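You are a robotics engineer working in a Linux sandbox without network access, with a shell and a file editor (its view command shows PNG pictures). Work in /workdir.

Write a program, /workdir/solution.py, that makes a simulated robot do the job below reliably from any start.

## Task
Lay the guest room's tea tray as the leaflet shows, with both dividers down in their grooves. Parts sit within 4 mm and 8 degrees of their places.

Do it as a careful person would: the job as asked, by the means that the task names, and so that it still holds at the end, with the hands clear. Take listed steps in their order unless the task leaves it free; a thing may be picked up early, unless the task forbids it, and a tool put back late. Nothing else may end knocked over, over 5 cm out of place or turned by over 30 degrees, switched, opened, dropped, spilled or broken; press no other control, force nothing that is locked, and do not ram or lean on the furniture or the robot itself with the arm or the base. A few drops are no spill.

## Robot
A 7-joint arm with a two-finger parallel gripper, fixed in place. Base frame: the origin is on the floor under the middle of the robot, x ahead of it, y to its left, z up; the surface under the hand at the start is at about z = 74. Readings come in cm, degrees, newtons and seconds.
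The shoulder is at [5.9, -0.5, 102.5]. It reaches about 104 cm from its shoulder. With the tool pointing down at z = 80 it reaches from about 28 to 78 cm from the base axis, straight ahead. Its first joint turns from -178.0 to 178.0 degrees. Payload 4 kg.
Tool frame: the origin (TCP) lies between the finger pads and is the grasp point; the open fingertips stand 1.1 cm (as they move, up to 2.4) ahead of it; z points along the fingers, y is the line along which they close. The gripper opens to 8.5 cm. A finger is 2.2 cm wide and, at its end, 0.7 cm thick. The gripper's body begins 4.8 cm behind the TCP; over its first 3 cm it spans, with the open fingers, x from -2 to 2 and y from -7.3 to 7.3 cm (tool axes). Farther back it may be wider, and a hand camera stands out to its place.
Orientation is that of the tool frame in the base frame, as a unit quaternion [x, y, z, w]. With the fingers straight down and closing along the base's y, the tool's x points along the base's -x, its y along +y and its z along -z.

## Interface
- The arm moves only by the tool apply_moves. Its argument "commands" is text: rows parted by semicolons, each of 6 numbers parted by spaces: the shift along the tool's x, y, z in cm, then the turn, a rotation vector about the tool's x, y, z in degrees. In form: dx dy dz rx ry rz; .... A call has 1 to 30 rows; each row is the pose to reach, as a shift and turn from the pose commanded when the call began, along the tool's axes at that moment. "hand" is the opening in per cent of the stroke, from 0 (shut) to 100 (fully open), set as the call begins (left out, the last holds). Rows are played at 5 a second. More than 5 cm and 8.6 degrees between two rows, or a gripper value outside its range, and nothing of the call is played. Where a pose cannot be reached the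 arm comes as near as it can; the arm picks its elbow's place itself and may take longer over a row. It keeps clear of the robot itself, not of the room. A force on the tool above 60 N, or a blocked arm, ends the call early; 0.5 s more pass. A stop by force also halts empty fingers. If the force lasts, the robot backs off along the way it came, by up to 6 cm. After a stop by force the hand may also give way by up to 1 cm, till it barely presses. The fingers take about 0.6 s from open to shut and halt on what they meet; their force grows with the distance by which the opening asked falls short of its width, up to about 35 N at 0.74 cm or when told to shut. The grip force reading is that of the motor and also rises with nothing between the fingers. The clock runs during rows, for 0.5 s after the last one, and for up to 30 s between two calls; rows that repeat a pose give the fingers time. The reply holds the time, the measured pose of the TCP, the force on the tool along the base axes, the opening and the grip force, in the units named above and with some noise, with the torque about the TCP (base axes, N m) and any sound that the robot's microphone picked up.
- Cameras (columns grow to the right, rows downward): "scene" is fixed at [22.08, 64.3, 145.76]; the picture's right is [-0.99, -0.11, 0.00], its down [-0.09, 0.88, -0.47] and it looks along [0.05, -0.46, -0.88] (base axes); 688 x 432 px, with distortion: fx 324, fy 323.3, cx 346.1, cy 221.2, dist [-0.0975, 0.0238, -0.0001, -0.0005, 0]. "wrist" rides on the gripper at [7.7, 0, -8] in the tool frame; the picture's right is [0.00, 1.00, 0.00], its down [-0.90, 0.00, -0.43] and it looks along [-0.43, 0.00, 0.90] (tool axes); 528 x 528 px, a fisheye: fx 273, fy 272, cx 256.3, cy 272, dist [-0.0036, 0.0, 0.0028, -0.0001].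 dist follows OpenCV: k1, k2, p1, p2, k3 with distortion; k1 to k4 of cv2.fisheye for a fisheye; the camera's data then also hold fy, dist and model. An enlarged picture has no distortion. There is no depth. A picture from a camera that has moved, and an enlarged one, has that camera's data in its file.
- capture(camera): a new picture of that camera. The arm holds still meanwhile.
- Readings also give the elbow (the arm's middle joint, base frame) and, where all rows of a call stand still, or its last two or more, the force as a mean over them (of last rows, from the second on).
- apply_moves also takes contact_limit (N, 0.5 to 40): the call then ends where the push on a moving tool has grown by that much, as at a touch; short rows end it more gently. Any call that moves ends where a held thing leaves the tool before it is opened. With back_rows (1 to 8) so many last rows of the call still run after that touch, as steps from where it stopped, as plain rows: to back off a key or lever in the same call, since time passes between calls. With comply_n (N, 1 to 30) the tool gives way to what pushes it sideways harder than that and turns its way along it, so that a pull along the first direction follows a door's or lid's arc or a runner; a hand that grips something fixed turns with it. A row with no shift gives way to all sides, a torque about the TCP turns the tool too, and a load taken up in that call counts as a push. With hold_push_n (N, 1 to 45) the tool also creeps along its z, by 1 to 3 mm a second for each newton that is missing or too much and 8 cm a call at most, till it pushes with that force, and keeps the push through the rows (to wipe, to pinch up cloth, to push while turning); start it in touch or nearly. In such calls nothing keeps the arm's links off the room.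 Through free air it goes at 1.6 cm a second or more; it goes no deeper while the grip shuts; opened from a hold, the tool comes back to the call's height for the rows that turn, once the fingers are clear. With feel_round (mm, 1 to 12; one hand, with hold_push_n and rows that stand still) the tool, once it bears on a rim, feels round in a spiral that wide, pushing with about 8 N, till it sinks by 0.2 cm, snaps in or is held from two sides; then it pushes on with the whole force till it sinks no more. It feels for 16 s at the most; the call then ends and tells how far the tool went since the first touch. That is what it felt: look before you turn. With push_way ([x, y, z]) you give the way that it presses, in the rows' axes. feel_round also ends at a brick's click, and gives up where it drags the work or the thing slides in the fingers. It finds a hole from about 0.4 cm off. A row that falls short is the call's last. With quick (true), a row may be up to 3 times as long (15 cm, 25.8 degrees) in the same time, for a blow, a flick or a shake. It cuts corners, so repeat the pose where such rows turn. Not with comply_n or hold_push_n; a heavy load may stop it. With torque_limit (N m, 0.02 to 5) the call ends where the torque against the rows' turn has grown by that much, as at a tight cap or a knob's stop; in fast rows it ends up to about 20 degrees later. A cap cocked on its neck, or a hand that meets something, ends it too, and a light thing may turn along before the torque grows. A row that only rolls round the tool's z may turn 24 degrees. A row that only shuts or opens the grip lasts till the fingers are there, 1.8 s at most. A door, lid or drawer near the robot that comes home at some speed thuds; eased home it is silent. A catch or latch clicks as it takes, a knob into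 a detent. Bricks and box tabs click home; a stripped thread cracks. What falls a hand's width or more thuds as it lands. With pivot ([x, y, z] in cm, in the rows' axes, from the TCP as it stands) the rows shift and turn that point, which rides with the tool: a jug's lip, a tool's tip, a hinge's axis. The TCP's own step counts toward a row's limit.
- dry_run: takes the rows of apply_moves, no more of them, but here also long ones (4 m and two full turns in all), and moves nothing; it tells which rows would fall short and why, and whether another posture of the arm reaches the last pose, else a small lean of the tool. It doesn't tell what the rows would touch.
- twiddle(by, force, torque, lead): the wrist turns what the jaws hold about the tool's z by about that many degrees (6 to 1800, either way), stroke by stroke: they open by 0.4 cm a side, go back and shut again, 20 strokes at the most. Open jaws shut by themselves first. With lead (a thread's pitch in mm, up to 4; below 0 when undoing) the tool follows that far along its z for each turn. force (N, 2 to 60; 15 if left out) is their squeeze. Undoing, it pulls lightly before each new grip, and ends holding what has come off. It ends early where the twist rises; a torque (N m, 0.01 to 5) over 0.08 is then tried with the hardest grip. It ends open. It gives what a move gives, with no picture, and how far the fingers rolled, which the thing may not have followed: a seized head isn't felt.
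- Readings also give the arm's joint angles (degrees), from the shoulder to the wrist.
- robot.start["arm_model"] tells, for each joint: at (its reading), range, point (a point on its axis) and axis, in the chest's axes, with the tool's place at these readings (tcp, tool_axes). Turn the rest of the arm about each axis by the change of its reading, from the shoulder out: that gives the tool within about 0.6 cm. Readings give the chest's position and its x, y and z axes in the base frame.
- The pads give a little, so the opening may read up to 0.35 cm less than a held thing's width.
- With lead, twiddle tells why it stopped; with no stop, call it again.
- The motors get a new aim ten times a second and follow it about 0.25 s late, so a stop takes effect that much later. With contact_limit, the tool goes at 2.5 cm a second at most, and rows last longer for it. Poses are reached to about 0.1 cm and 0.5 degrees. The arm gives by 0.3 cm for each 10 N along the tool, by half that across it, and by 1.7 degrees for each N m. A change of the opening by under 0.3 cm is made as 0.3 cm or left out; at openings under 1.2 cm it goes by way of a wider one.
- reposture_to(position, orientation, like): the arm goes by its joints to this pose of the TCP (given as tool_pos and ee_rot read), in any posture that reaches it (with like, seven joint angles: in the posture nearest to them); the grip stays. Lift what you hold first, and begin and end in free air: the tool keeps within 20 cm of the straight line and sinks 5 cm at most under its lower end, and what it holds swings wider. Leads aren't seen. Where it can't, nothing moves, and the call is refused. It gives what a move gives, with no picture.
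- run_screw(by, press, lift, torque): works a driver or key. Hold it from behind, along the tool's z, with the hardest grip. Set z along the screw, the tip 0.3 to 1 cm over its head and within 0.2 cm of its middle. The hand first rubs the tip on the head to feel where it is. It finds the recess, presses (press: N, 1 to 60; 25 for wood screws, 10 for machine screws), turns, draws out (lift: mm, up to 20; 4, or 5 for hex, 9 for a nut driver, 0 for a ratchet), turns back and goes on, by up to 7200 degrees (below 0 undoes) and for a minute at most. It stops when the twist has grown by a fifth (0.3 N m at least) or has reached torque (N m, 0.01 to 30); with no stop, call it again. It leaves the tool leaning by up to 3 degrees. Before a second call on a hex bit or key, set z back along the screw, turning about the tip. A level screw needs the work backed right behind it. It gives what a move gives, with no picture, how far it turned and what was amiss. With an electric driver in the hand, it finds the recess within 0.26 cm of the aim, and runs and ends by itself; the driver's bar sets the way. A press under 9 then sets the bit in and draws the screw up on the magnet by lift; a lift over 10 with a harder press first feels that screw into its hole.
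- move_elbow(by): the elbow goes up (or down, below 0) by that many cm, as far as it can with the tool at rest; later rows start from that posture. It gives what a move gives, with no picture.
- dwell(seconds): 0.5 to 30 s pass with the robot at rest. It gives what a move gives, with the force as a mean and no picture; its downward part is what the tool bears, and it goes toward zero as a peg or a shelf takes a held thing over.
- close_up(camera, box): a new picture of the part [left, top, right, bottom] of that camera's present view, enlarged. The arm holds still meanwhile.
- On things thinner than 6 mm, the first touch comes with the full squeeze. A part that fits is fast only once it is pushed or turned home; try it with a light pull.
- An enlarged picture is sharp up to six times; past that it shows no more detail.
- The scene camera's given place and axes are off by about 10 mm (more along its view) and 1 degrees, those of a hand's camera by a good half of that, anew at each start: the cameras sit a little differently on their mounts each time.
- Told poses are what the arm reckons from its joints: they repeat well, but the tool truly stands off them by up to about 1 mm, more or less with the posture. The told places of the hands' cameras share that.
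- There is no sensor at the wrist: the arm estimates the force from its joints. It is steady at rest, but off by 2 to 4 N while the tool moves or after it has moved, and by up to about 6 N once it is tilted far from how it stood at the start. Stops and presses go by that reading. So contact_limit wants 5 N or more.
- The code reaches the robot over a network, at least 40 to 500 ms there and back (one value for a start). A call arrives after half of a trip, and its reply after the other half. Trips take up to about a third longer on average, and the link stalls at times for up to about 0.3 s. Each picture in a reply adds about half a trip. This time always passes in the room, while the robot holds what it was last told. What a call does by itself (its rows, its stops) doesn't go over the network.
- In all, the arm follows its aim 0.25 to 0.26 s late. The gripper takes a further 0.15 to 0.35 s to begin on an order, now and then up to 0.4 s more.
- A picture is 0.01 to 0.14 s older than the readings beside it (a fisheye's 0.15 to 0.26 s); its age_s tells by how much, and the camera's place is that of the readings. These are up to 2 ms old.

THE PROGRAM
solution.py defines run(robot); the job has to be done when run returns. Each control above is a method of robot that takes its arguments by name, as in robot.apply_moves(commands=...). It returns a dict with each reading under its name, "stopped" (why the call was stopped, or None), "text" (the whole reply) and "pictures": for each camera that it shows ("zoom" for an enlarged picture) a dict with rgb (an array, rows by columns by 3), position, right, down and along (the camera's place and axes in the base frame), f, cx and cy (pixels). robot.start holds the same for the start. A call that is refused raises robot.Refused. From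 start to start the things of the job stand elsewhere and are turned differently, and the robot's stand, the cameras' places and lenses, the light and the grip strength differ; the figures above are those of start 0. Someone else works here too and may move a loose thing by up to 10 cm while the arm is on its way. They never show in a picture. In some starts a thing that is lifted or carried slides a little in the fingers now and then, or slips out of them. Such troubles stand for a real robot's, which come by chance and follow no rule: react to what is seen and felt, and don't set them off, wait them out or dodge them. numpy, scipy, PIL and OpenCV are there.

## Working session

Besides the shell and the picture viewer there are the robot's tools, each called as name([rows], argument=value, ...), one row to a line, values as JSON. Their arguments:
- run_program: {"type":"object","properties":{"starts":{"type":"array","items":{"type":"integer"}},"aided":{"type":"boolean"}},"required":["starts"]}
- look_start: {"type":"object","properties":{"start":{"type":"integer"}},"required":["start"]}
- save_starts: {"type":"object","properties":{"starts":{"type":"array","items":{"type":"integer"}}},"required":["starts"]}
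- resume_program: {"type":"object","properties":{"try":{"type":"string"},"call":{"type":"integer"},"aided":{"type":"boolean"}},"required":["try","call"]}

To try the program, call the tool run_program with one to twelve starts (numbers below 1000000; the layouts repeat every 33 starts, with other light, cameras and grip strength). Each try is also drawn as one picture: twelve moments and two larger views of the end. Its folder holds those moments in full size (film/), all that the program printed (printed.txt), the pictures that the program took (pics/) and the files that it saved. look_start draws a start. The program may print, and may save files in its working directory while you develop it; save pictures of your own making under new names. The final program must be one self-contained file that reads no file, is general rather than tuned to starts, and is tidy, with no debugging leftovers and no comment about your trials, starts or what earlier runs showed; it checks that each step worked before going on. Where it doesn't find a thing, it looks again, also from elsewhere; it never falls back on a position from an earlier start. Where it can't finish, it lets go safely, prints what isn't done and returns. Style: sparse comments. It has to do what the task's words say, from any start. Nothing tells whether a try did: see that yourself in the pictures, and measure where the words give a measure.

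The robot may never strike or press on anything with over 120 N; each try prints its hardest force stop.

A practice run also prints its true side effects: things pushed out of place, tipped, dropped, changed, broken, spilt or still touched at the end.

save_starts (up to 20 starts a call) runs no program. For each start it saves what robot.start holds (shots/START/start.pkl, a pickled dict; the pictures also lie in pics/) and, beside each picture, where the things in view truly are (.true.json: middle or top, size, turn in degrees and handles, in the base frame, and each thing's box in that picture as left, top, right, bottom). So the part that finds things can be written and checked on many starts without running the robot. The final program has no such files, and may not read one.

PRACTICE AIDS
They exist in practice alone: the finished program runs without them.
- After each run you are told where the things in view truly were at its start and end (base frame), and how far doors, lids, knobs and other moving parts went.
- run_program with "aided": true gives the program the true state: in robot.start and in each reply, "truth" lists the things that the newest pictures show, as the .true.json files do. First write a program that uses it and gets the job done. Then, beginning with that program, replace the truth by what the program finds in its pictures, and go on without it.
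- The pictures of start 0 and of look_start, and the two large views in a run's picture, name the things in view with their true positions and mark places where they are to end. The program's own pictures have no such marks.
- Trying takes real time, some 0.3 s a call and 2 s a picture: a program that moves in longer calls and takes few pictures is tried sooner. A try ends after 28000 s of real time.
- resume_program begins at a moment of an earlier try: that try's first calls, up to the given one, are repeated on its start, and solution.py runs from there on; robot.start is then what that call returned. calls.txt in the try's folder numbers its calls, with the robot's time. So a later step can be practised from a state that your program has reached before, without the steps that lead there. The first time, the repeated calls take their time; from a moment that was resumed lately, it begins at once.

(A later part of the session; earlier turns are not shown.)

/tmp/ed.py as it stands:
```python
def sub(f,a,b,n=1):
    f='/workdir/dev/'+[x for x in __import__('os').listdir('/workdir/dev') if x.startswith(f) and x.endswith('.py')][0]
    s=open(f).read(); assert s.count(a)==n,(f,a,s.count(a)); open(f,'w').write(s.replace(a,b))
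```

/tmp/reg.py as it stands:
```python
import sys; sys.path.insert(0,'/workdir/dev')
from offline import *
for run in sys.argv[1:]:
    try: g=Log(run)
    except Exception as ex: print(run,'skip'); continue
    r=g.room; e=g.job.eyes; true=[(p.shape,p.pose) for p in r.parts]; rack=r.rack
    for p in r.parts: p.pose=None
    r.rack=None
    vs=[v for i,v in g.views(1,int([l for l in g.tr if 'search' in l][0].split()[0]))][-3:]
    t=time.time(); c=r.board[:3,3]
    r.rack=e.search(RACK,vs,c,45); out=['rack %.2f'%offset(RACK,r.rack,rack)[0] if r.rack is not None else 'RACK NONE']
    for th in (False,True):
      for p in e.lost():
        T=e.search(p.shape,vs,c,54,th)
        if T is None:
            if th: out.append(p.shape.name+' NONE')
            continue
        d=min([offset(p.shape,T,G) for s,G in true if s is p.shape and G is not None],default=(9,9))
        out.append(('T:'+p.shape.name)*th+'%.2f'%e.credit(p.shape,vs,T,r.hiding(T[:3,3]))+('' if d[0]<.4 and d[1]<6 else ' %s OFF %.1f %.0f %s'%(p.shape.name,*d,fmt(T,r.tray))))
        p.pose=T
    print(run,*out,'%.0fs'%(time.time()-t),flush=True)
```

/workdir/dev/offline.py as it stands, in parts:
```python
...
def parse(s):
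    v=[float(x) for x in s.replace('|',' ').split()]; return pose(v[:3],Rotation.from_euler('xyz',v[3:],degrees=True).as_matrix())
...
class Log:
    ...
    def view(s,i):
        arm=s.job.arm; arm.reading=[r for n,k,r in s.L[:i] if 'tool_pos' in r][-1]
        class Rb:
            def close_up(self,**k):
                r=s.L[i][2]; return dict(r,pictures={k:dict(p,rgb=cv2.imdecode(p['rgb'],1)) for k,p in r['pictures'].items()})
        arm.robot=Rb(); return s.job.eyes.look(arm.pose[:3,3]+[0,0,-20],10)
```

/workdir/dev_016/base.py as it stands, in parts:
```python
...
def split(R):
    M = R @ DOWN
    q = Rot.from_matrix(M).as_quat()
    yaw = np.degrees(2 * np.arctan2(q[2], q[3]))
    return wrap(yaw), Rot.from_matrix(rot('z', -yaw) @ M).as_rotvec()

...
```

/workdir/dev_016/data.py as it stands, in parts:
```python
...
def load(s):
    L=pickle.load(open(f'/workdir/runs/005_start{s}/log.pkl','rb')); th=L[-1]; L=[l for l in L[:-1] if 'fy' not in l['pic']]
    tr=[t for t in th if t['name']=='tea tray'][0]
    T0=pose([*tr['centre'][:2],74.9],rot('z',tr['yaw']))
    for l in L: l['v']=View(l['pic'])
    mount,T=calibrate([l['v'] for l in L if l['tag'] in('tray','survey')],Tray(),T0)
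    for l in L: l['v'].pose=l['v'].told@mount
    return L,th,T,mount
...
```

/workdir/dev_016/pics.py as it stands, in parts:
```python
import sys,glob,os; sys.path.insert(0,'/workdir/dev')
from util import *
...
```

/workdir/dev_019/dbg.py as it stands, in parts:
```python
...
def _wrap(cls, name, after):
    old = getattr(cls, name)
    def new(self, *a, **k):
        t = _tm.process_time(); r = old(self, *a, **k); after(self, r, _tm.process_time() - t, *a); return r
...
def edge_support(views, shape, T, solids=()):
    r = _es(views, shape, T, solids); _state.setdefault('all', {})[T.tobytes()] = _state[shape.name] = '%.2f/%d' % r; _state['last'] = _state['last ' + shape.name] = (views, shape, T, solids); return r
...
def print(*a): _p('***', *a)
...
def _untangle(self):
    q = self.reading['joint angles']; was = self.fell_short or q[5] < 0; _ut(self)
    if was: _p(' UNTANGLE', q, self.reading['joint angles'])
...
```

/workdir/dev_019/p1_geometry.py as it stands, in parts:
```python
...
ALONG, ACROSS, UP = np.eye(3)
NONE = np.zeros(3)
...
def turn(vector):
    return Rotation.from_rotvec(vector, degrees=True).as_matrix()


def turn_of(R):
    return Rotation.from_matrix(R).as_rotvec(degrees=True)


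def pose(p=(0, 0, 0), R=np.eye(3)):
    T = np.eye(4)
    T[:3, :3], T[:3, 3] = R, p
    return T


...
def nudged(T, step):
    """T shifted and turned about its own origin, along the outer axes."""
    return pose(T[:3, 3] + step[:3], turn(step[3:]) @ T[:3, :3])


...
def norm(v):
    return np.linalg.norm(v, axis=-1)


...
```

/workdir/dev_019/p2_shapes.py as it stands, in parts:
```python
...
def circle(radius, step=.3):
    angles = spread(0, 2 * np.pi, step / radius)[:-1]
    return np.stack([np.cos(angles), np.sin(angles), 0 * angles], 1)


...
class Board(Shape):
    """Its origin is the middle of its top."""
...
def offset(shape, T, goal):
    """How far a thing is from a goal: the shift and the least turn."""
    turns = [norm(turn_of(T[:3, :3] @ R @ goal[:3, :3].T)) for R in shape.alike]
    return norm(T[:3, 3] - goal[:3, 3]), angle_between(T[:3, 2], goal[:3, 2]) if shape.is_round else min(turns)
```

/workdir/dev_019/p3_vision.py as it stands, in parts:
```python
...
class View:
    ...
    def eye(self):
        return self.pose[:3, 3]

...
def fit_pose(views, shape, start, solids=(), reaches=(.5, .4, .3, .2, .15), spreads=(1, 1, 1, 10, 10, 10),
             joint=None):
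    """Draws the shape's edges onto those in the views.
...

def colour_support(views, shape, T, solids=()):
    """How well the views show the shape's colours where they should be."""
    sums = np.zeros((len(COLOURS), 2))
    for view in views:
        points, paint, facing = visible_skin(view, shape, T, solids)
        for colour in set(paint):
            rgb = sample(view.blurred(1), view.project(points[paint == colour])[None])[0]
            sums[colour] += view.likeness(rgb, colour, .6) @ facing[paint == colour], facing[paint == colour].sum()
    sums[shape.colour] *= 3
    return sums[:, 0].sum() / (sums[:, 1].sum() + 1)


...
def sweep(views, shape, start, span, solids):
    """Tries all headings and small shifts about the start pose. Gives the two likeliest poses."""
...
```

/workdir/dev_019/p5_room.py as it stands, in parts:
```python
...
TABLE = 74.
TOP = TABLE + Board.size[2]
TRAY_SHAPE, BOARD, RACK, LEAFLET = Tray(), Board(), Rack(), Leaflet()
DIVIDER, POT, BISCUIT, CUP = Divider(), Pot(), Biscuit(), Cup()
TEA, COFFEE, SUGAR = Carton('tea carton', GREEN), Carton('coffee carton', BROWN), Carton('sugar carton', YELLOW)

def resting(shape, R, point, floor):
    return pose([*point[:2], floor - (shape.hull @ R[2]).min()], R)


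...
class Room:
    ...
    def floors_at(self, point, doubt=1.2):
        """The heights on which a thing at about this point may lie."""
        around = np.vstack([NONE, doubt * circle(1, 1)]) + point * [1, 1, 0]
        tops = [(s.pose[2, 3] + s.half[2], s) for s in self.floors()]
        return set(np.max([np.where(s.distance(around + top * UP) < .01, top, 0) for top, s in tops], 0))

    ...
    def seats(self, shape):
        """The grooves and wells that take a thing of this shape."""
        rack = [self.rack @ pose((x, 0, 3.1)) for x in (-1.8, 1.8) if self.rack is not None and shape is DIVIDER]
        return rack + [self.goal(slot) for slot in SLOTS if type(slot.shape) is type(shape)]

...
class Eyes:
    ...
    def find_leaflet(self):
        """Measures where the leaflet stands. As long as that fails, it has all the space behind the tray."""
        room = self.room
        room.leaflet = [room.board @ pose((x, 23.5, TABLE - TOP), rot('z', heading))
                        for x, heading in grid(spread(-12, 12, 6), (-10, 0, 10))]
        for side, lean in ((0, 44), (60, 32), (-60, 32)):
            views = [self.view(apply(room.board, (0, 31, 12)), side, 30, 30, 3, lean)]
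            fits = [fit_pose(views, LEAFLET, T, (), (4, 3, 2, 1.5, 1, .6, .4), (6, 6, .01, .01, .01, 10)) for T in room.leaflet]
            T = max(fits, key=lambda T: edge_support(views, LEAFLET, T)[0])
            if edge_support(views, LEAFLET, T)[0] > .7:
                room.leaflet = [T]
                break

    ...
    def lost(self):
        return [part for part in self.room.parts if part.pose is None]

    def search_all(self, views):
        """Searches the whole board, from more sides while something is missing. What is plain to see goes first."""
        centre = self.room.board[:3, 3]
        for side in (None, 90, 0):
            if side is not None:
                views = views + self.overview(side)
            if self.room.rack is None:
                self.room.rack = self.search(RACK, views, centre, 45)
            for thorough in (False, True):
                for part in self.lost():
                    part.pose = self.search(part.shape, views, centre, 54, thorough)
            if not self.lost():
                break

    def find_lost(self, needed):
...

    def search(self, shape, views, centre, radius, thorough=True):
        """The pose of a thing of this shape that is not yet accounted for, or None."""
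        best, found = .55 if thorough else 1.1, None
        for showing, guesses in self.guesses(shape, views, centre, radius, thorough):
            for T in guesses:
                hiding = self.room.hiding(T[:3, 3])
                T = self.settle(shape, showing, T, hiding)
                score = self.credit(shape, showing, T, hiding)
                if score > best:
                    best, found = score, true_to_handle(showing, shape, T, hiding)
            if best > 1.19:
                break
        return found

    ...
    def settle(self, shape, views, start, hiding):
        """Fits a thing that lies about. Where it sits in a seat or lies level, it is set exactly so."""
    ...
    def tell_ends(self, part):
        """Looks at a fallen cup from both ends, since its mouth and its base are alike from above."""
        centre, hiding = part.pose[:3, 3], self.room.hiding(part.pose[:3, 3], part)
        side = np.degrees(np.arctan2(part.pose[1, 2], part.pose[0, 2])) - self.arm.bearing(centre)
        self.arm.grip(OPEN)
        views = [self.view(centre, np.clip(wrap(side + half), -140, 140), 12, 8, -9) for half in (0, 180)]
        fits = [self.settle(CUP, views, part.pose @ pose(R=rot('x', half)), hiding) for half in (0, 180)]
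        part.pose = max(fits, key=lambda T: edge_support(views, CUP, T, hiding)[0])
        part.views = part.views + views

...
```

View /tmp/a.png

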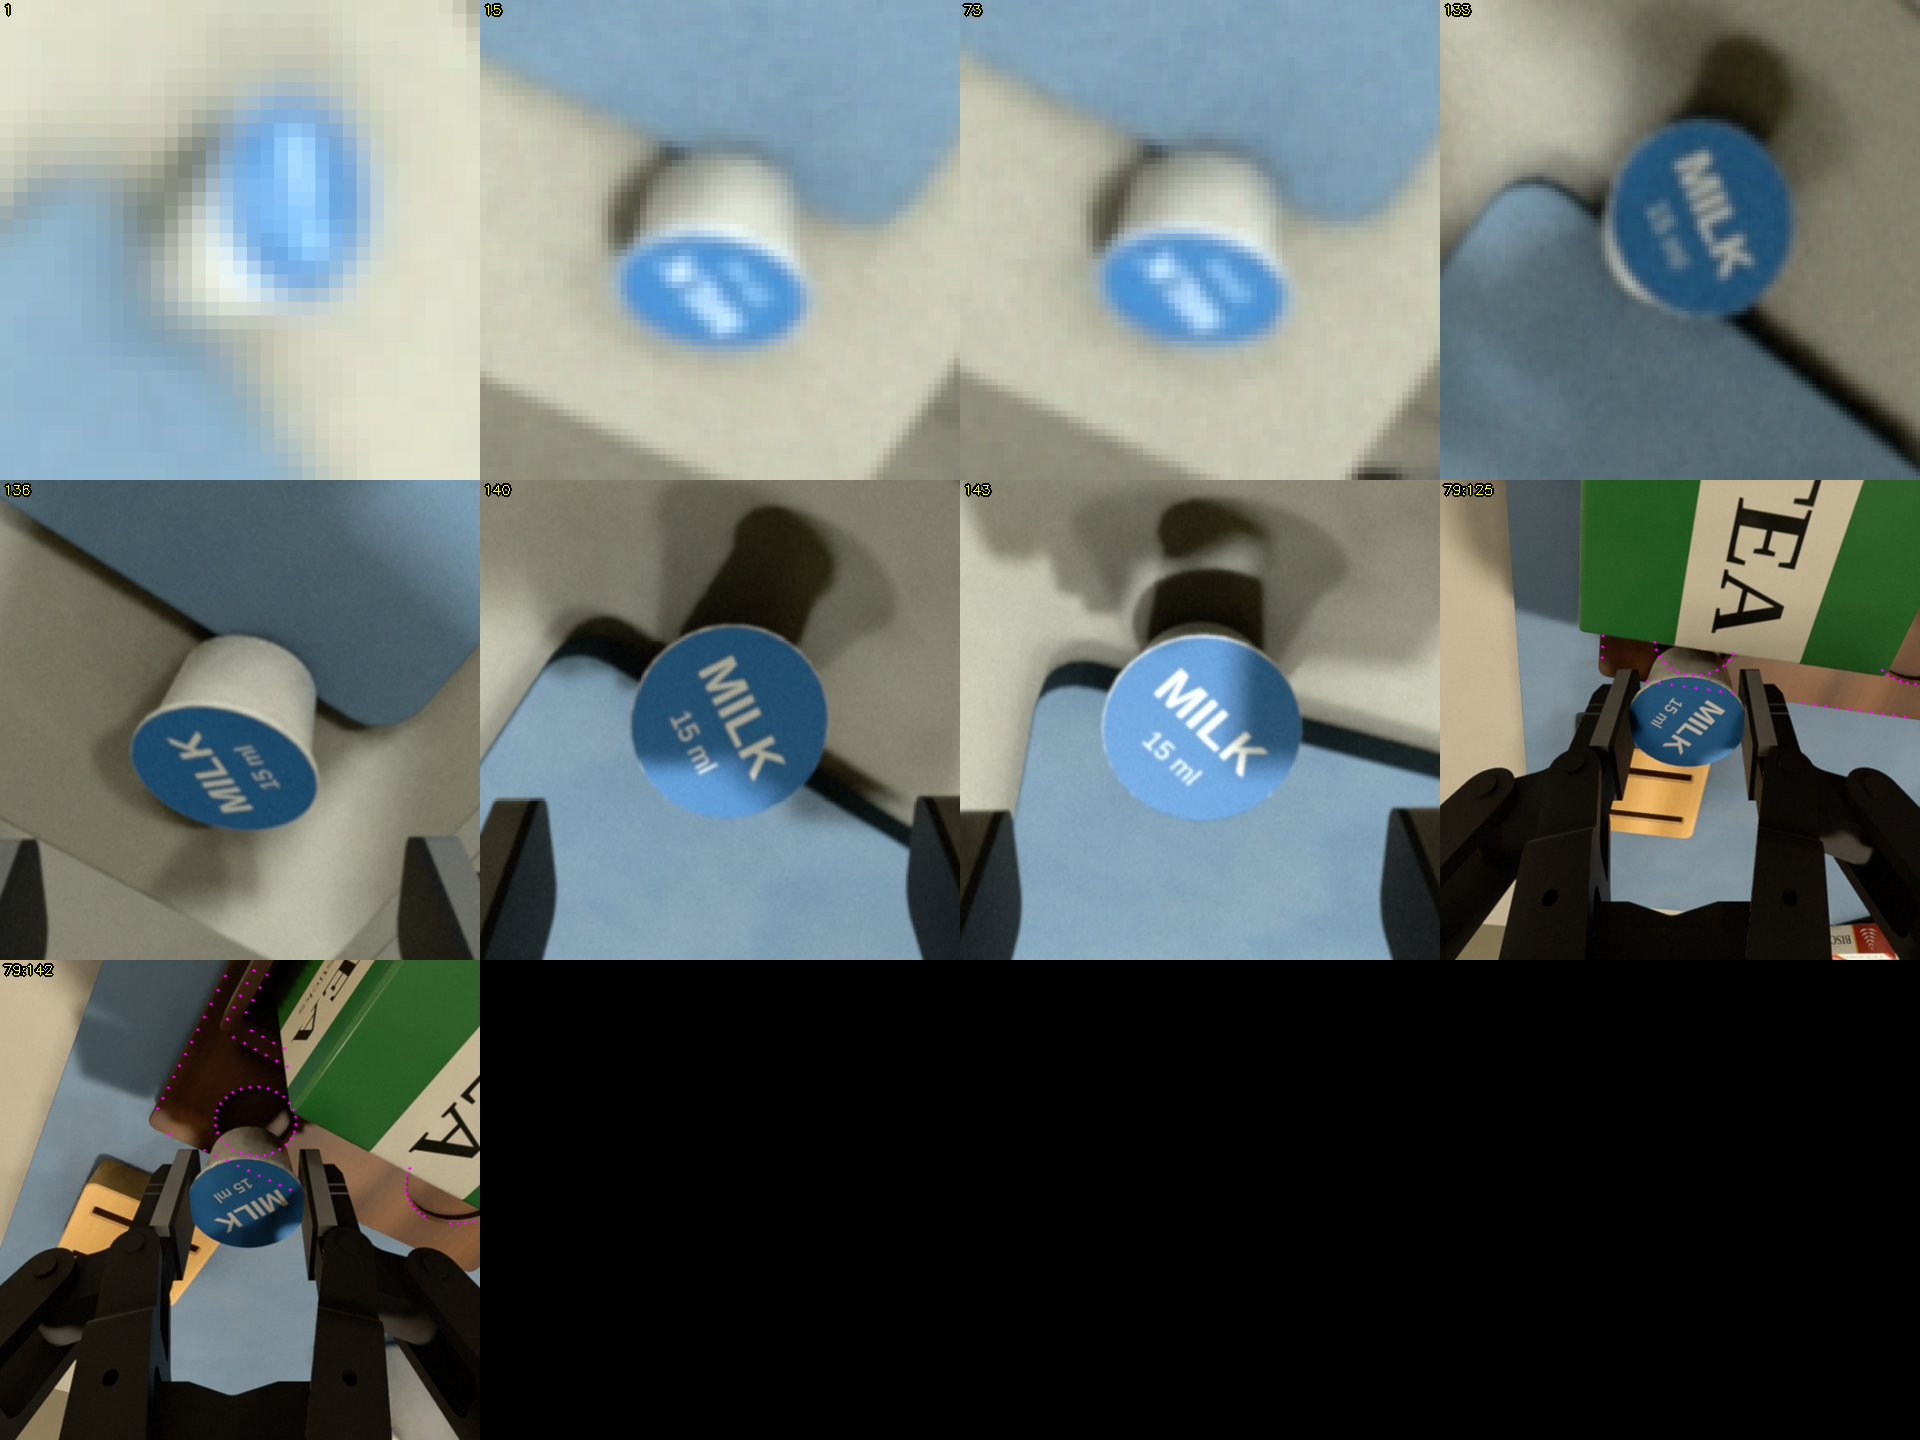

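```bash
cd /workdir; python3 - <<'E'
import pickle,glob,numpy as np
L=pickle.load(open('runs/019_start85/log.pkl','rb'))
for k in range(0,9):
    n,kw,r=L[k]; print(k,n,r.get('tool_pos'),r.get('ee_rot'),r.get('joint angles'),r.get('elbow'),len(kw.get('commands','').split(';')),[l for l in r.get('text','').split('\n') if 'reach' in l][:1])
seen=set()
for d in sorted(glob.glob('runs/01[4-9]_start*')):
    lay=int(d.split('start')[1])%33
    if lay in seen: continue
    seen.add(lay)
    try: L=pickle.load(open(d+'/log.pkl','rb'))
    except Exception: continue
    print(lay,L[0][2]['tool_pos'],L[0][2]['ee_rot'],L[0][2]['joint angles'],L[2][2].get('joint angles'))
E
grep -c UNTANGLE runs/01[4-9]_*/trace.txt | grep -v ':0'
```

```text
0 start [45.78, -4.84, 104.55] [0.001, 1.0, 0.001, 0.001] [120.3, -45.9, 79.8, 93.0, 45.2, 95.1, 140.3] [21.9, -25.2, 132.2] 1 []
1 close_up None None None None 1 []
2 apply_moves [51.62, 27.24, 101.45] [0.024, 1.0, 0.0, 0.0] [175.4, -55.6, 92.1, 70.3, 56.6, 99.3, 109.3] [40.3, -1.61, 126.81] 13 ['out of reach, approached as far as the arm can: row 9 (row 9: joint 1 at its end (1 is at the shoulder); short by 1.8 cm and 0.0 degrees)']
3 close_up None None None None 1 []
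4 apply_moves [42.06, 21.48, 110.5] [0.024, 1.0, 0.001, 0.001] [161.6, -41.4, 82.7, 80.3, 42.2, 102.0, 106.7] [32.31, -7.6, 134.51] 6 []
5 reposture_to [42.08, 21.51, 110.49] [0.964, 0.265, -0.001, -0.001] [31.0, 14.6, 0.7, 78.5, -0.2, 86.9, 0.3] [15.39, 4.99, 143.19] 1 []
6 apply_moves [48.32, 34.71, 90.84] [0.726, 0.688, 0.0, 0.001] [33.0, 39.5, -11.4, 76.4, 8.2, 64.8, 41.5] [28.6, 14.0, 134.99] 10 []
7 close_up None None None None 1 []
8 apply_moves [38.93, 29.2, 96.82] [0.921, 0.349, 0.163, -0.065] [38.0, 10.5, -3.7, 114.5, 0.7, 34.9, -0.5] [12.31, 4.28, 143.89] 12 []
2 [18.0, 40.95, 102.81] [0.0, 1.0, 0.001, 0.001] [73.5, 17.2, 0.0, 89.3, 0.1, 73.4, 106.5] [41.7, 29.2, 6.2, 76.3, -3.2, 74.9, 141.8]
4 [41.42, 20.0, 104.39] [0.0, 1.0, 0.0, 0.001] [1.8, 17.8, -37.3, 89.6, 11.0, 76.2, 139.7] [13.3, 33.6, -32.3, 74.3, 17.6, 77.1, 125.5]
5 [30.24, 30.76, 109.45] [-0.001, 1.0, -0.001, 0.0] [48.3, 11.0, -4.2, 85.2, 0.9, 83.8, 127.6] [28.9, 39.3, 3.2, 58.4, -2.2, 82.3, 139.9]
6 [39.79, 17.08, 106.16] [0.0, 1.0, 0.0, 0.0] [-8.0, 14.1, -44.0, 91.6, 10.0, 78.3, 142.8] [15.5, 41.1, -36.4, 62.5, 22.9, 83.0, 123.9]
8 [18.03, 42.1, 104.17] [0.0, 1.0, 0.0, 0.0] [73.9, 18.3, 0.0, 85.1, 0.0, 76.6, 106.1] [31.3, 45.8, 8.5, 46.1, -6.2, 88.5, 141.6]
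9 [28.19, 36.28, 108.36] [0.0, 1.0, 0.001, 0.0] [59.2, 15.6, 1.3, 81.2, -0.4, 83.2, 122.0] [36.2, 48.1, 5.1, 41.3, -4.2, 86.8, 140.2]
12 [23.56, 39.48, 104.53] [0.0, 1.0, 0.001, 0.0] [64.9, 17.4, -1.3, 85.7, 0.4, 76.8, 113.8] [44.0, 44.4, 0.5, 48.6, -0.5, 83.0, 138.8]
13 [9.51, 43.29, 104.28] [0.0, 1.0, 0.0, 0.0] [84.2, 17.9, -1.3, 85.6, 0.4, 76.6, 94.4] [36.9, 43.7, 7.7, 50.2, -5.2, 86.4, 141.1]
0 [32.99, 32.01, 99.68] [0.0, 1.0, 0.0, -0.001] [48.9, 17.8, -1.0, 94.5, 0.3, 67.7, 130.1] [42.8, 29.3, -1.3, 76.1, 0.6, 74.6, 138.8]
1 [41.09, 11.42, 99.91] [0.0, 1.0, 0.001, 0.001] [-21.3, 17.5, -50.3, 101.8, 14.5, 67.4, 146.7] [22.6, 41.3, -43.5, 65.5, 27.0, 83.1, 120.3]
10 [50.75, 19.48, 99.42] [0.001, 1.0, 0.0, 0.001] [0.0, 32.0, -39.4, 80.3, 20.5, 74.8, 139.5] [20.9, 52.5, -31.9, 37.6, 25.2, 90.3, 128.7]
3 [31.8, 29.21, 99.59] [0.001, 1.0, -0.001, 0.0] [43.1, 14.4, -6.7, 99.6, 1.8, 66.2, 129.6] [40.2, 35.4, -6.8, 65.9, 3.8, 78.9, 136.1]
7 [12.48, 35.51, 109.56] [0.0, 1.0, 0.0, 0.0] [79.4, 6.7, 0.0, 90.2, 0.0, 83.1, 100.5] [46.6, 45.4, 9.1, 46.8, -6.4, 88.0, 141.8]
11 [29.38, 30.61, 99.77] [-0.001, 1.0, 0.0, -0.001] [47.5, 13.7, -6.1, 100.1, 1.5, 66.3, 126.1] [36.7, 36.2, -2.0, 64.2, 1.2, 79.8, 138.2]
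16 [38.15, 25.65, 108.62] [0.0, 1.0, 0.0, 0.0] [25.4, 14.6, -17.4, 82.8, 4.4, 83.2, 137.2] [27.0, 30.3, -15.7, 75.8, 8.1, 75.1, 132.9]
17 [11.99, 42.82, 108.34] [0.001, 1.0, 0.001, -0.002] [83.7, 16.4, 2.7, 80.0, -1.0, 83.5, 98.9] [43.6, 34.8, 11.6, 66.8, -6.6, 79.1, 143.6]
18 [54.08, -5.23, 99.43] [0.0, 1.0, 0.0, 0.0] [18.2, 29.0, 39.4, 83.2, -18.7, 74.4, -157.3] [16.8, 33.1, -14.6, 71.0, 7.6, 74.4, 11.7]
19 [29.92, 34.92, 106.79] [0.0, 1.0, 0.001, 0.0] [54.4, 15.6, -1.3, 84.0, 0.3, 80.3, 124.3] [40.4, 42.6, 1.6, 52.0, -1.1, 85.6, 139.2]
20 [51.19, 6.64, 105.37] [0.0, 1.0, 0.0, 0.001] [-28.3, 33.3, -64.7, 78.4, 29.9, 86.3, 145.8] [5.8, 46.9, -51.0, 58.5, 34.7, 88.1, 117.8]
21 [11.41, 35.86, 108.1] [0.0, 1.0, 0.0, 0.0] [80.8, 7.2, -0.4, 92.3, 0.0, 80.5, 98.7] [41.1, 30.9, 16.4, 74.2, -8.7, 76.2, 146.0]
22 [46.0, -0.05, 101.85] [-0.001, 1.0, -0.001, 0.001] [126.2, -42.9, 86.3, 96.9, 42.9, 87.5, 136.4] [175.5, -52.8, 94.6, 75.7, 52.8, 95.0, 109.9]
14 [44.74, 10.55, 108.45] [0.0, 1.0, 0.0, 0.0] [-29.6, 24.7, -68.0, 83.8, 22.8, 86.7, 142.1] [14.0, 44.4, -53.3, 65.0, 34.3, 85.5, 116.2]
runs/014_start35/trace.txt:1
runs/014_start37/trace.txt:2
runs/014_start38/trace.txt:2
runs/014_start39/trace.txt:1
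runs/014_start42/trace.txt:1
runs/014_start46/trace.txt:1
runs/016_start36/trace.txt:5
runs/017_start22/trace.txt:1
runs/019_start85/trace.txt:1
```

```bash
cd /workdir; python3 - <<'E'
import pickle,glob,numpy as np
for d in sorted(glob.glob('runs/01[79]_start*')):
    L=pickle.load(open(d+'/log.pkl','rb'))
    Q=np.array([r['joint angles'] for n,k,r in L if 'joint angles' in r]); E=np.array([r['elbow'] for n,k,r in L if 'elbow' in r])
    print(d[5:],'q3 start %.0f, later %.0f..%.0f'%(Q[0,2],Q[12:,2].min(),Q[12:,2].max()),'q2 %.0f'%Q[12:,1].min(),'q7 %.0f..%.0f'%(Q[12:,6].min(),Q[12:,6].max()),'elbow z %.0f'%E[12:,2].min(),'short',sum('out of reach' in r.get('text','') for n,k,r in L))
E
```

```text
017_start16 q3 start -17, later -27..45 q2 2 q7 -90..101 elbow z 122 short 0
017_start17 q3 start 3, later -4..70 q2 23 q7 -97..128 elbow z 118 short 0
017_start18 q3 start 39, later -42..16 q2 25 q7 -112..105 elbow z 116 short 0
017_start19 q3 start -1, later 15..84 q2 19 q7 -99..133 elbow z 114 short 0
017_start20 q3 start -65, later -61..16 q2 12 q7 -104..96 elbow z 118 short 0
017_start21 q3 start -0, later -42..40 q2 8 q7 -122..106 elbow z 120 short 0
017_start22 q3 start 86, later -29..37 q2 28 q7 -86..95 elbow z 117 short 1
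019_start71 q3 start -0, later -18..59 q2 5 q7 -123..116 elbow z 108 short 0
019_start75 q3 start -53, later -31..38 q2 27 q7 -98..93 elbow z 110 short 0
019_start76 q3 start -62, later -41..26 q2 27 q7 -100..95 elbow z 113 short 0
019_start79 q3 start -52, later -37..30 q2 24 q7 -97..82 elbow z 115 short 0
019_start83 q3 start 0, later -28..56 q2 24 q7 -79..124 elbow z 115 short 0
019_start84 q3 start 4, later -8..89 q2 24 q7 -100..128 elbow z 114 short 0
019_start85 q3 start 80, later -48..28 q2 21 q7 -109..115 elbow z 108 short 1
019_start86 q3 start -10, later -8..68 q2 20 q7 -80..121 elbow z 117 short 0
019_start87 q3 start -5, later -11..62 q2 9 q7 -105..104 elbow z 112 short 0
```

```bash
cd /workdir; cat > /tmp/ti.py <<'E'
import sys; sys.path.insert(0,'/workdir/dev')
from offline import *
g=Log('019_start84'); r=g.room; e=g.job.eyes
true=r.tray@parse('-40.24 -16.05 0.85 | -18.7 -17.6 49.2')
for ks in ((15,),(73,),(133,),(133,136),(15,133)):
    V=[g.view(k) for k in ks]
    print(ks,'true %.2f %.2f'%(edge_support(V,POT,true)[0],colour_support(V,POT,true)))
    for fl in (TOP,TABLE):
        s=sweep(V,POT,resting(POT,np.eye(3),true[:3,3],fl),1,[])[0]
        T=e.settle(POT,V,s,[]); print('   settle',np.round(offset(POT,T,true),1),'%.2f'%edge_support(V,POT,T)[0],end='')
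        T=e.settle(POT,V,T,[]); print('   twice',np.round(offset(POT,T,true),1),'%.2f'%edge_support(V,POT,T)[0],end='')
        F=[e.settle(POT,V,nudged(s,np.r_[0,0,0,a*20]),[]) for a in circle(1,np.pi/2)]
        T=max(F,key=lambda T:edge_support(V,POT,T)[0]); print('   tilts',np.round(offset(POT,T,true),1),'%.2f'%edge_support(V,POT,T)[0])
E
python3 /tmp/ti.py; grep pot runs/014_start37/trace.txt runs/017_start20/trace.txt runs/019_start86/trace.txt| grep -v INSP | cut -c1-150 | head -24
```

```text
(15,) true 0.83 0.90
   settle [ 0.6 24.4] 0.76   twice [ 0.6 25.1] 0.75   tilts [0.4 5.3] 0.73
   settle [ 0.5 25.5] 0.74   twice [ 0.5 24.9] 0.77   tilts [0.8 1.6] 0.87
(73,) true 0.78 0.87
   settle [ 0.6 25.5] 0.72   twice [ 0.7 21.5] 0.78   tilts [0.4 4.7] 0.74
   settle [ 0.5 25.5] 0.75   twice [ 0.5 25.5] 0.75   tilts [0.7 1.8] 0.87
(133,) true 0.82 0.82
   settle [ 0.7 25.5] 0.74   twice [ 0.7 25.5] 0.76   tilts [ 0.8 33.4] 0.78
   settle [ 0.7 25.5] 0.75   twice [ 0.7 25.5] 0.75   tilts [0.5 7.7] 0.87
(133, 136) true 0.88 0.84
   settle [ 0.7 25.5] 0.56   twice [ 0.4 12.9] 0.70   tilts [ 1.3 43.8] 0.58
   settle [ 0.4 12.8] 0.70   twice [0.1 0.7] 0.89   tilts [0.1 1.1] 0.90
(15, 133) true 0.85 0.86
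   settle [ 0.7 25.5] 0.68   twice [ 0.6 13. ] 0.79   tilts [ 0.5 15.5] 0.72
   settle [ 0.7 16. ] 0.77   twice [0.4 7.2] 0.79   tilts [0.2 2.4] 0.87
runs/014_start37/trace.txt: 17    28  search milk pot [23.19 -14.83 1.24 | 0.0 0.0 45.0] 0.84 0.89 0.9s
runs/014_start37/trace.txt: 17    28  search milk pot [-40.07 -12.79 1.27 | -0.9 3.0 45.0] 0.78 0.60 6.4s
runs/014_start37/trace.txt:339   778  plan milk pot cost 1/0 w 3.8 gap 0.90 lean 0 0 twist 41 55 to [-12.40 5.80 2.05 | 0.0 0.0 20.0] 0.4s
runs/014_start37/trace.txt:342   782  refit milk pot [-40.55 -13.07 0.69 | -10.2 -7.3 45.8] 0.84/63
runs/014_start37/trace.txt:342   782  plan milk pot cost 8/0 w 3.8 gap 0.90 lean 13 0 twist 96 95 to [-12.40 5.80 2.05 | 0.0 0.0 0.0] 0.7s
runs/014_start37/trace.txt:345   788  refit milk pot [-40.40 -12.99 0.71 | -14.2 -15.0 48.4] 0.81/68
runs/014_start37/trace.txt:350   798 *** dropped milk pot 11 [-22.87 -1.22 3.97 | -1.9 -7.5 17.6]
runs/014_start37/trace.txt:352   801 *** left milk pot: the milk pot slipped out
runs/014_start37/trace.txt:359   814  search milk pot [-25.80 -3.26 1.24 | 0.0 0.0 45.0] 0.93 0.89 0.6s
runs/014_start37/trace.txt:361   817  plan milk pot cost 0/0 w 3.8 gap 0.90 lean 0 0 twist 82 75 to [-12.40 5.80 2.05 | 0.0 0.0 20.0] 0.6s
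runs/014_start37/trace.txt:364   825  refit milk pot [-25.80 -3.26 1.24 | 0.0 0.0 44.9] 0.93/78
runs/014_start37/trace.txt:380   854  plan milk pot cost 0/0 w 3.8 gap 0.90 lean 0 0 twist -31 -39 to [12.40 5.80 2.05 | 0.0 0.0 60.0] 0.7s
runs/014_start37/trace.txt:383   861  refit milk pot [23.22 -14.77 1.24 | 0.0 0.0 45.0] 0.83/78
runs/017_start20/trace.txt: 17    29  search milk pot [24.65 -13.53 1.24 | -0.0 0.0 45.0] 0.89 0.65 0.5s
runs/017_start20/trace.txt: 17    29  search milk pot [-28.72 -3.53 1.56 | -14.3 -1.7 -108.1] 0.87 0.88 3.6s
runs/017_start20/trace.txt:115   252  plan milk pot cost 0/0 w 3.8 gap 0.90 lean 0 0 twist 54 60 to [-12.40 5.80 2.05 | 0.0 0.0 -120.0] 0.6s
runs/017_start20/trace.txt:118   259  refit milk pot [-28.46 -3.63 1.24 | 0.0 -0.0 -108.1] 0.91/78
runs/017_start20/trace.txt:134   289  plan milk pot cost 0/0 w 3.8 gap 0.90 lean 0 0 twist -31 -36 to [12.40 5.80 2.05 | 0.0 0.0 60.0] 0.4s
runs/017_start20/trace.txt:137   295  refit milk pot [24.68 -13.51 1.24 | -0.0 0.0 45.0] 0.88/78
runs/019_start86/trace.txt: 19    32  search milk pot [24.66 -13.49 1.25 | 0.0 0.0 45.0] 0.88 0.88 0.8s
runs/019_start86/trace.txt: 19    32  search milk pot [-28.42 -3.56 1.25 | 0.0 0.0 45.0] 0.84 0.89 1.1s
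runs/019_start86/trace.txt:117   234  plan milk pot cost 0/0 w 3.8 gap 0.90 lean 0 0 twist -73 -80 to [-12.40 5.80 2.05 | 0.0 0.0 20.0] 0.7s
runs/019_start86/trace.txt:120   242  refit milk pot [-28.45 -3.63 1.24 | -0.0 0.0 45.0] 0.86/78
runs/019_start86/trace.txt:136   269  plan milk pot cost 0/0 w 3.8 gap 0.90 lean 0 0 twist -91 -96 to [12.40 5.80 2.05 | 0.0 0.0 60.0] 0.4s
```

```bash
cd /workdir; python3 - <<'E'
import sys; sys.path.insert(0,'/tmp')
from ed import sub
sub('p5','''        """Fits a thing that lies about. Where it sits in a seat or lies level, it is set exactly so."""
        T = fit_pose(views, shape, start, hiding, (.6, .5, .4, .3, .2, .15), (1, 1, .4, 7, 7, 10))
        starts = [(resting(shape, nudged(T, np.r_[NONE, np.degrees(np.cross(T[:3, :3] @ R[2], UP))])[:3, :3], T[:3, 3], floor),
                   (1, 1, .01, .01, .01, 10))
                  for R in shape.levels for floor in self.room.floors_at(T[:3, 3], .8) if T[2, :3] @ R[2] > .99]
        if shape is DIVIDER:
            starts += [(seat @ pose(R=R), (.05, .05, .02, .2, .2, .3)) for seat in self.room.seats(shape) for R in shape.alike]
        best = edge_support(views, shape, T, hiding)[0] - .05, T
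        for level, spreads in starts:
            if norm(level[:3, 3] - T[:3, 3]) < 1.1 and norm(turn_of(level[:3, :3] @ T[:3, :3].T)) < 9:
                level = fit_pose(views, shape, level, hiding, (.4, .3, .2, .15), spreads)
                best = max(best, (edge_support(views, shape, level, hiding)[0], level), key=lambda fit: fit[0])
        return best[1]
''','''        """Fits a thing that lies about. Where it sits in a seat or lies level, it is set exactly so.

        Where it fits poorly beside a step, it may be tilted over that step.
        """
        def fit(start, spreads=None):
            reaches = (.4, .3, .2, .15) if spreads else (.6, .5, .4, .3, .2, .15)
            T = fit_pose(views, shape, start, hiding, reaches, spreads or (1, 1, .4, 7, 7, 10))
            return Fit(edge_support(views, shape, T, hiding)[0] - (0 if spreads else .05), T)

        room, fits = self.room, [fit(start)]
        T = fits[0].pose
        R, point = T[:3, :3], T[:3, 3]
        exact = [(resting(shape, turn(np.degrees(np.cross(R @ level[2], UP))) @ R, point, floor), (1, 1, .01, .01, .01, 10))
                 for level in shape.levels for floor in room.floors_at(point, .8) if R[2] @ level[2] > .99]
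        if shape is DIVIDER:
            exact += [(seat @ pose(R=A), (.05, .05, .02, .2, .2, .3)) for seat in room.seats(shape) for A in shape.alike]
        fits += [fit(G, spreads) for G, spreads in exact
                 if norm(G[:3, 3] - point) < 1.1 and norm(turn_of(G[:3, :3] @ R.T)) < 9]
        floors = room.floors_at(point, 2)
        if len(floors) > 1 and .5 < best_of(fits).score < .8:
            tilts = turn(20 * circle(1, np.pi / 2) @ room.board[:3, :3].T)
            fits += [fit(resting(shape, tilt @ R, point, min(floors))) for tilt in tilts]
        return best_of(fits).pose
''')
sub('p5','''class Slot:''','''Fit = collections.namedtuple('Fit', 'score pose')


def best_of(fits):
    return max(fits, key=lambda fit: fit.score)


class Slot:''')
sub('p4','''        """After falling short or flipping its wrist, the arm takes up its usual posture again, high up."""
        if self.fell_short or self.reading['joint angles'][5] < 0:
''','''        """After falling short, or with its shoulder or wrist flipped, the arm takes up its usual posture, high up."""
        joints = self.reading['joint angles']
        if self.fell_short or joints[1] < -15 or joints[5] < 0:
''')
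sub('p5','''return self.room.tray if count < 25 else''','''return self.room.tray if count < 45 else''')
E
sed -i 's/was = self.fell_short or q\[5\] < 0/was = self.fell_short or q[5] < 0 or q[1] < -15/' dev/dbg.py
python3 /tmp/ti.py
```

```text
(15,) true 0.83 0.90
   settle [0.2 6.2] 0.81   twice [0.4 1.9] 0.87   tilts [0.2 2.7] 0.85
   settle [0.3 2.4] 0.87   twice [0.6 2.7] 0.86   tilts [0.8 1.6] 0.87
(73,) true 0.78 0.87
   settle [0.2 2.6] 0.85   twice [0.4 3.5] 0.86   tilts [0.2 3.2] 0.84
   settle [0.3 2.8] 0.85   twice [0.5 2.5] 0.86   tilts [0.7 1.8] 0.87
(133,) true 0.82 0.82
   settle [0.2 3. ] 0.86   twice [0.3 3.1] 0.86   tilts [0.4 6.4] 0.87
   settle [0.4 4.5] 0.86   twice [0.4 4.7] 0.88   tilts [0.5 7.7] 0.87
(133, 136) true 0.88 0.84
   settle [ 0.7 25.5] 0.56   twice [0.1 1. ] 0.89   tilts [0.1 0.8] 0.89
   settle [0.1 1.8] 0.90   twice [0.1 0.8] 0.90   tilts [0.1 1.1] 0.90
(15, 133) true 0.85 0.86
   settle [ 0.7 25.5] 0.68   twice [0.2 2.7] 0.88   tilts [0.2 2.6] 0.88
   settle [0.2 2.8] 0.87   twice [0.2 2.8] 0.88   tilts [0.2 2.4] 0.87
```

```bash
cd /workdir; python3 - <<'E'
import sys; sys.path.insert(0,'/tmp')
from ed import sub
sub('p5','''        for side in (None, 90, 0):
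            if side is not None:''','''        for side, least in ((None, SURE), (90, SURE), (0, DOUBTFUL)):
            if side is not None:''')
sub('p5','''            for thorough in (False, True):
                for part in self.lost():
                    part.pose = self.search(part.shape, views, centre, 54, thorough)
''','''            for part in self.lost():
                part.pose = self.search(part.shape, views, centre, 54, SURE, thorough=False)
            for part in self.lost():
                part.pose = self.search(part.shape, views, centre, 54, least)
''')
sub('p5','''    def search(self, shape, views, centre, radius, thorough=True):
        """The pose of a thing of this shape that is not yet accounted for, or None."""
        best, found = .55 if thorough else 1.1, None
''','''    def search(self, shape, views, centre, radius, least=DOUBTFUL, thorough=True):
        """The pose of a thing of this shape that is not yet accounted for, or None."""
        best, found = least, None
''')
sub('p5','''            if best > 1.19:''','''            if best > CERTAIN:''')
sub('p5','''TOP = TABLE + Board.size[2]
''','''TOP = TABLE + Board.size[2]
# Grades of the credit that pictures give to a pose.
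DOUBTFUL, SURE, CERTAIN = .55, 1.1, 1.19
''')
sub('p5','''Fit = collections.namedtuple('Fit', 'score pose')


def best_of(fits):
    return max(fits, key=lambda fit: fit.score)


''','')
sub('p3','''def colour_support(views''','''Fit = collections.namedtuple('Fit', 'score pose')


def rated(views, shape, T, solids=(), bonus=0.):
    return Fit(edge_support(views, shape, T, solids)[0] + bonus, T)


def best_of(fits):
    return max(fits, key=lambda fit: fit.score)


def colour_support(views''')
sub('p5','''            return Fit(edge_support(views, shape, T, hiding)[0] - (0 if spreads else .05), T)''','''            return rated(views, shape, T, hiding, 0 if spreads else -.05)''')
sub('p5','''            T = max(fits, key=lambda T: edge_support(views, LEAFLET, T)[0])
            if edge_support(views, LEAFLET, T)[0] > .7:
                room.leaflet = [T]
''','''            best = best_of(rated(views, LEAFLET, T) for T in fits)
            if best.score > .7:
                room.leaflet = [best.pose]
''')
sub('p5','''        part.pose = max(fits, key=lambda T: edge_support(views, CUP, T, hiding)[0])''','''        part.pose = best_of(rated(views, CUP, T, hiding) for T in fits).pose''')
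s=open('/tmp/reg.py').read()
s=s.replace("e.search(p.shape,vs,c,54,th)","e.search(p.shape,vs,c,54,SURE,th)")
open('/tmp/reg.py','w').write(s)
E
sed -i "s/def new(self, \*a, \*\*k):/def new(self, *a, **k):/" dev/dbg.py
export OMP_NUM_THREADS=1; python3 /tmp/reg.py $(cd runs; ls -d 019_* 017_*) > /tmp/r1.txt 2>&1 & python3 /tmp/reg.py $(cd runs; ls -d 014_* 015_* ) > /tmp/r2.txt 2>&1; wait; cat /tmp/r1.txt /tmp/r2.txt
```

```text
017_start16 rack 0.02 1.26 1.25 1.25 1.25 1.30 1.22 1.21 1.22 1.18 1.22 1.29 14s
017_start17 rack 0.03 1.27 1.24 1.27 1.16 1.20 1.19 1.16 1.17 1.25 1.22 T:coffee carton1.25 19s
017_start18 rack 0.02 1.26 1.24 1.27 1.14 1.17 1.24 1.17 milk pot OFF 0.3 28 [-40.27 -16.01 0.62 | -20.8 -19.0 50.0] 1.26 1.23 1.25 1.25 16s
017_start19 rack 0.02 1.27 1.22 1.27 1.23 1.20 1.25 1.28 1.26 1.20 1.26 T:coffee carton1.27 16s
017_start20 rack 0.03 1.23 1.20 1.24 1.28 1.17 1.22 1.18 milk pot OFF 0.5 14 [-28.41 -3.62 1.24 | 0.0 0.0 45.0] 1.20 1.27 1.22 1.25 14s
017_start21 rack 0.02 1.26 1.26 1.23 1.18 1.22 1.21 1.24 biscuit carton OFF 3.7 93 [-31.56 -9.58 0.90 | -0.0 0.0 -30.4] 1.26 1.28 1.27 T:milk pot1.19 milk pot OFF 13.2 42 [-41.49 -2.15 0.81 | 0.0 80.0 -164.8] 25s
017_start22 rack 0.04 1.25 1.20 1.24 1.27 1.26 1.22 1.26 1.26 1.26 1.23 1.24 12s
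019_start71 rack 0.02 1.25 1.23 1.25 1.28 1.21 1.20 1.28 1.19 1.25 1.22 T:coffee carton1.26 17s
019_start75 rack 0.03 1.24 1.20 1.24 1.19 1.22 1.22 1.25 1.22 1.22 1.23 1.28 11s
019_start76 rack 0.04 1.25 1.22 1.25 1.27 1.28 1.20 1.25 1.24 1.18 1.28 1.21 13s
019_start79 rack 0.07 1.24 1.24 1.27 1.29 1.29 1.22 1.23 1.27 1.26 biscuit carton OFF 0.6 4 [-39.74 -11.68 0.81 | 11.2 -3.3 -51.6] 1.19 1.28 11s
019_start83 rack 0.02 1.25 1.20 1.26 1.14 1.19 1.21 1.20 1.18 1.23 1.25 T:coffee carton1.26 16s
019_start84 rack 0.03 1.22 1.22 1.26 1.14 1.17 1.22 1.22 milk pot OFF 64.3 28 [-40.31 -16.13 0.52 | -20.9 -18.3 50.9] 1.24 1.22 1.24 1.18 16s
019_start85 rack 0.02 1.26 1.22 1.26 1.19 1.21 1.21 1.26 1.24 1.18 1.23 T:coffee carton1.23 17s
019_start86 rack 0.03 1.25 1.24 1.27 1.28 1.21 1.23 1.17 1.27 1.25 1.25 1.27 12s
019_start87 rack 0.03 1.27 1.26 1.27 1.26 1.28 1.21 1.22 1.23 1.26 1.25 T:milk pot1.11 23s
014_start35 rack 0.03 1.26 1.25 1.24 1.25 1.28 1.22 1.19 1.28 1.25 1.28 1.21 12s
014_start37 rack 0.04 1.27 1.22 1.25 1.26 1.29 1.24 milk pot OFF 0.9 25 [-40.50 -13.10 0.58 | -18.2 -15.3 48.3] 1.19 1.25 1.27 1.26 1.25 13s
014_start38 rack 0.04 1.23 1.23 1.26 1.28 1.22 1.21 1.28 1.25 1.28 1.20 T:coffee carton1.28 16s
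014_start39 rack 0.02 1.22 1.21 1.25 1.21 1.25 1.20 1.15 1.21 1.18 1.22 1.23 17s
014_start41 rack 0.03 1.24 1.23 1.27 1.12 1.22 1.26 1.15 1.26 1.18 1.23 1.20 18s
014_start42 rack 0.01 1.27 1.22 1.26 1.16 1.27 1.19 1.25 1.15 1.21 1.22 1.23 13s
014_start45 rack 0.01 1.27 1.24 1.25 1.20 1.29 1.17 1.22 1.20 biscuit carton OFF 0.5 1 [-39.94 -16.57 0.63 | -11.2 -5.9 63.2] 1.27 1.28 1.26 12s
014_start46 rack 0.04 1.25 1.23 1.26 1.30 1.26 1.25 1.23 1.27 1.23 1.25 1.22 11s
015_start33 rack 0.02 1.27 1.24 1.26 1.24 1.20 1.20 1.20 1.27 1.26 1.26 1.19 12s
015_start34 rack 0.19 1.28 1.25 1.27 1.22 1.28 1.22 1.19 1.22 1.23 1.22 1.24 14s
015_start37 rack 0.03 1.28 1.24 1.25 1.25 1.28 1.24 milk pot OFF 0.8 22 [-40.50 -13.04 0.49 | -18.0 -15.9 48.8] 1.18 1.23 1.27 1.25 1.25 13s
015_start38 rack 0.02 1.26 1.24 1.26 1.28 1.22 1.22 1.28 1.23 1.26 1.21 T:coffee carton1.27 15s
015_start39 rack 0.05 1.24 1.22 1.26 1.21 1.27 1.21 1.10 1.20 1.19 1.23 1.24 12s
015_start41 rack 0.02 1.24 1.20 divider OFF 0.3 12 [-24.16 7.36 2.84 | 11.5 2.1 179.3] 1.28 1.11 1.22 1.26 1.20 1.26 1.22 1.24 1.20 13s
015_start43 rack 0.03 1.23 1.21 1.25 1.27 1.28 1.23 1.26 1.26 1.18 1.29 1.23 12s
015_start45 rack 0.02 1.27 1.25 1.24 1.21 1.28 1.15 1.22 1.20 1.26 1.29 1.24 11s
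```

```bash
cd /workdir; python3 - <<'E'
import sys; sys.path.insert(0,'/tmp')
from ed import sub
sub('p5','''        if len(floors) > 1 and .5 < best_of(fits).score < .8:''','''        if len(floors) > 1 and shape is not DIVIDER and .5 < best_of(fits).score < .8:''')
E
python3 /tmp/reg.py 015_start41; grep -m3 'search' runs/015_start41/trace.txt; ls dev/cases | head -50; cat dev/cases.py | head -60
```

```text
015_start41 rack 0.02 1.24 1.19 1.28 1.11 1.22 1.26 1.20 1.26 1.22 1.24 1.20 12s
 17    33  search rack [-22.47 7.43 0.01 | -0.0 0.0 179.8] 0.84 0.93 0.7s
 17    33  search divider [-20.67 7.46 3.11 | 0.0 -0.0 179.8] 0.89 0.72 1.3s
 17    33  search divider [-24.27 7.47 3.11 | 0.0 0.0 179.9] 0.86 0.88 1.3s
009_start7_026.pkl
010_start2_141.pkl
010_start6_239.pkl
010_start7_065.pkl
013_start0_029.pkl
013_start0_126.pkl
013_start0_212.pkl
013_start11_067.pkl
013_start11_170.pkl
013_start11_246.pkl
013_start14_029.pkl
013_start14_086.pkl
013_start14_257.pkl
013_start1_048.pkl
013_start1_105.pkl
013_start1_206.pkl
013_start3_067.pkl
013_start3_142.pkl
013_start3_400.pkl
013_start7_048.pkl
013_start7_086.pkl
013_start7_239.pkl
"""Replays runs and stores each search that follows a slip as a case."""
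import sys,pickle; sys.path.insert(0,'/workdir/dev')
from replay import *
for run in sys.argv[1:]:
    tr=open(f'/workdir/runs/{run}/trace.txt').read().split('\n')
    marks=[int(l.split()[0]) for l in tr if 'slipped out' in l]
    if not marks: continue
    g={'__name__':'sol'}; exec(compile(open(f'/workdir/runs/{run}/solution.py').read(),'sol','exec'),g)
    rp=Replay(run,max(marks)+14); E=g['Eyes']; old=E.search; todo=list(marks); H=g['Hands']; oc=H.carry; last={}
    def carry(s,*a,oc=oc,**k):
        last['part']=s.part
        try: return oc(s,*a,**k)
        finally: last['T']=s.arm.pose@s.in_hand
    H.carry=carry
    def search(s,shape,views,centre,radius,old=old):
        r=old(s,shape,views,centre,radius)
        if todo and rp.k>todo[0] and radius<20 and shape is last['part'].shape:
            k=todo.pop(0); rm=s.room
            d=dict(run=run,k=k,name=shape.name,centre=centre,radius=radius,found=r,left=last['T'],tray=rm.tray,board=rm.board,rack=rm.rack,shoulder=s.arm.shoulder,
              parts=[(p.shape.name,p.pose,p.slot.name if p.slot else None) for p in rm.parts],start={a:b for a,b in rp.start.items() if a!='truth'},
              views=[dict(png=cv2.imencode('.png',v.image.astype(np.uint8))[1],pose=v.pose,f=v.f,centre=v.centre,white=v.white,hand=[(x.pose,x.half,x.rounding) for x in v.hand]) for v in views])
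            pickle.dump(d,open(f'/workdir/dev/cases/{run}_{k:03d}.pkl','wb')); print(run,k,shape.name,r is not None,flush=True)
        return r
    E.search=search
    try: g['run'](rp)
    except End: pass
```

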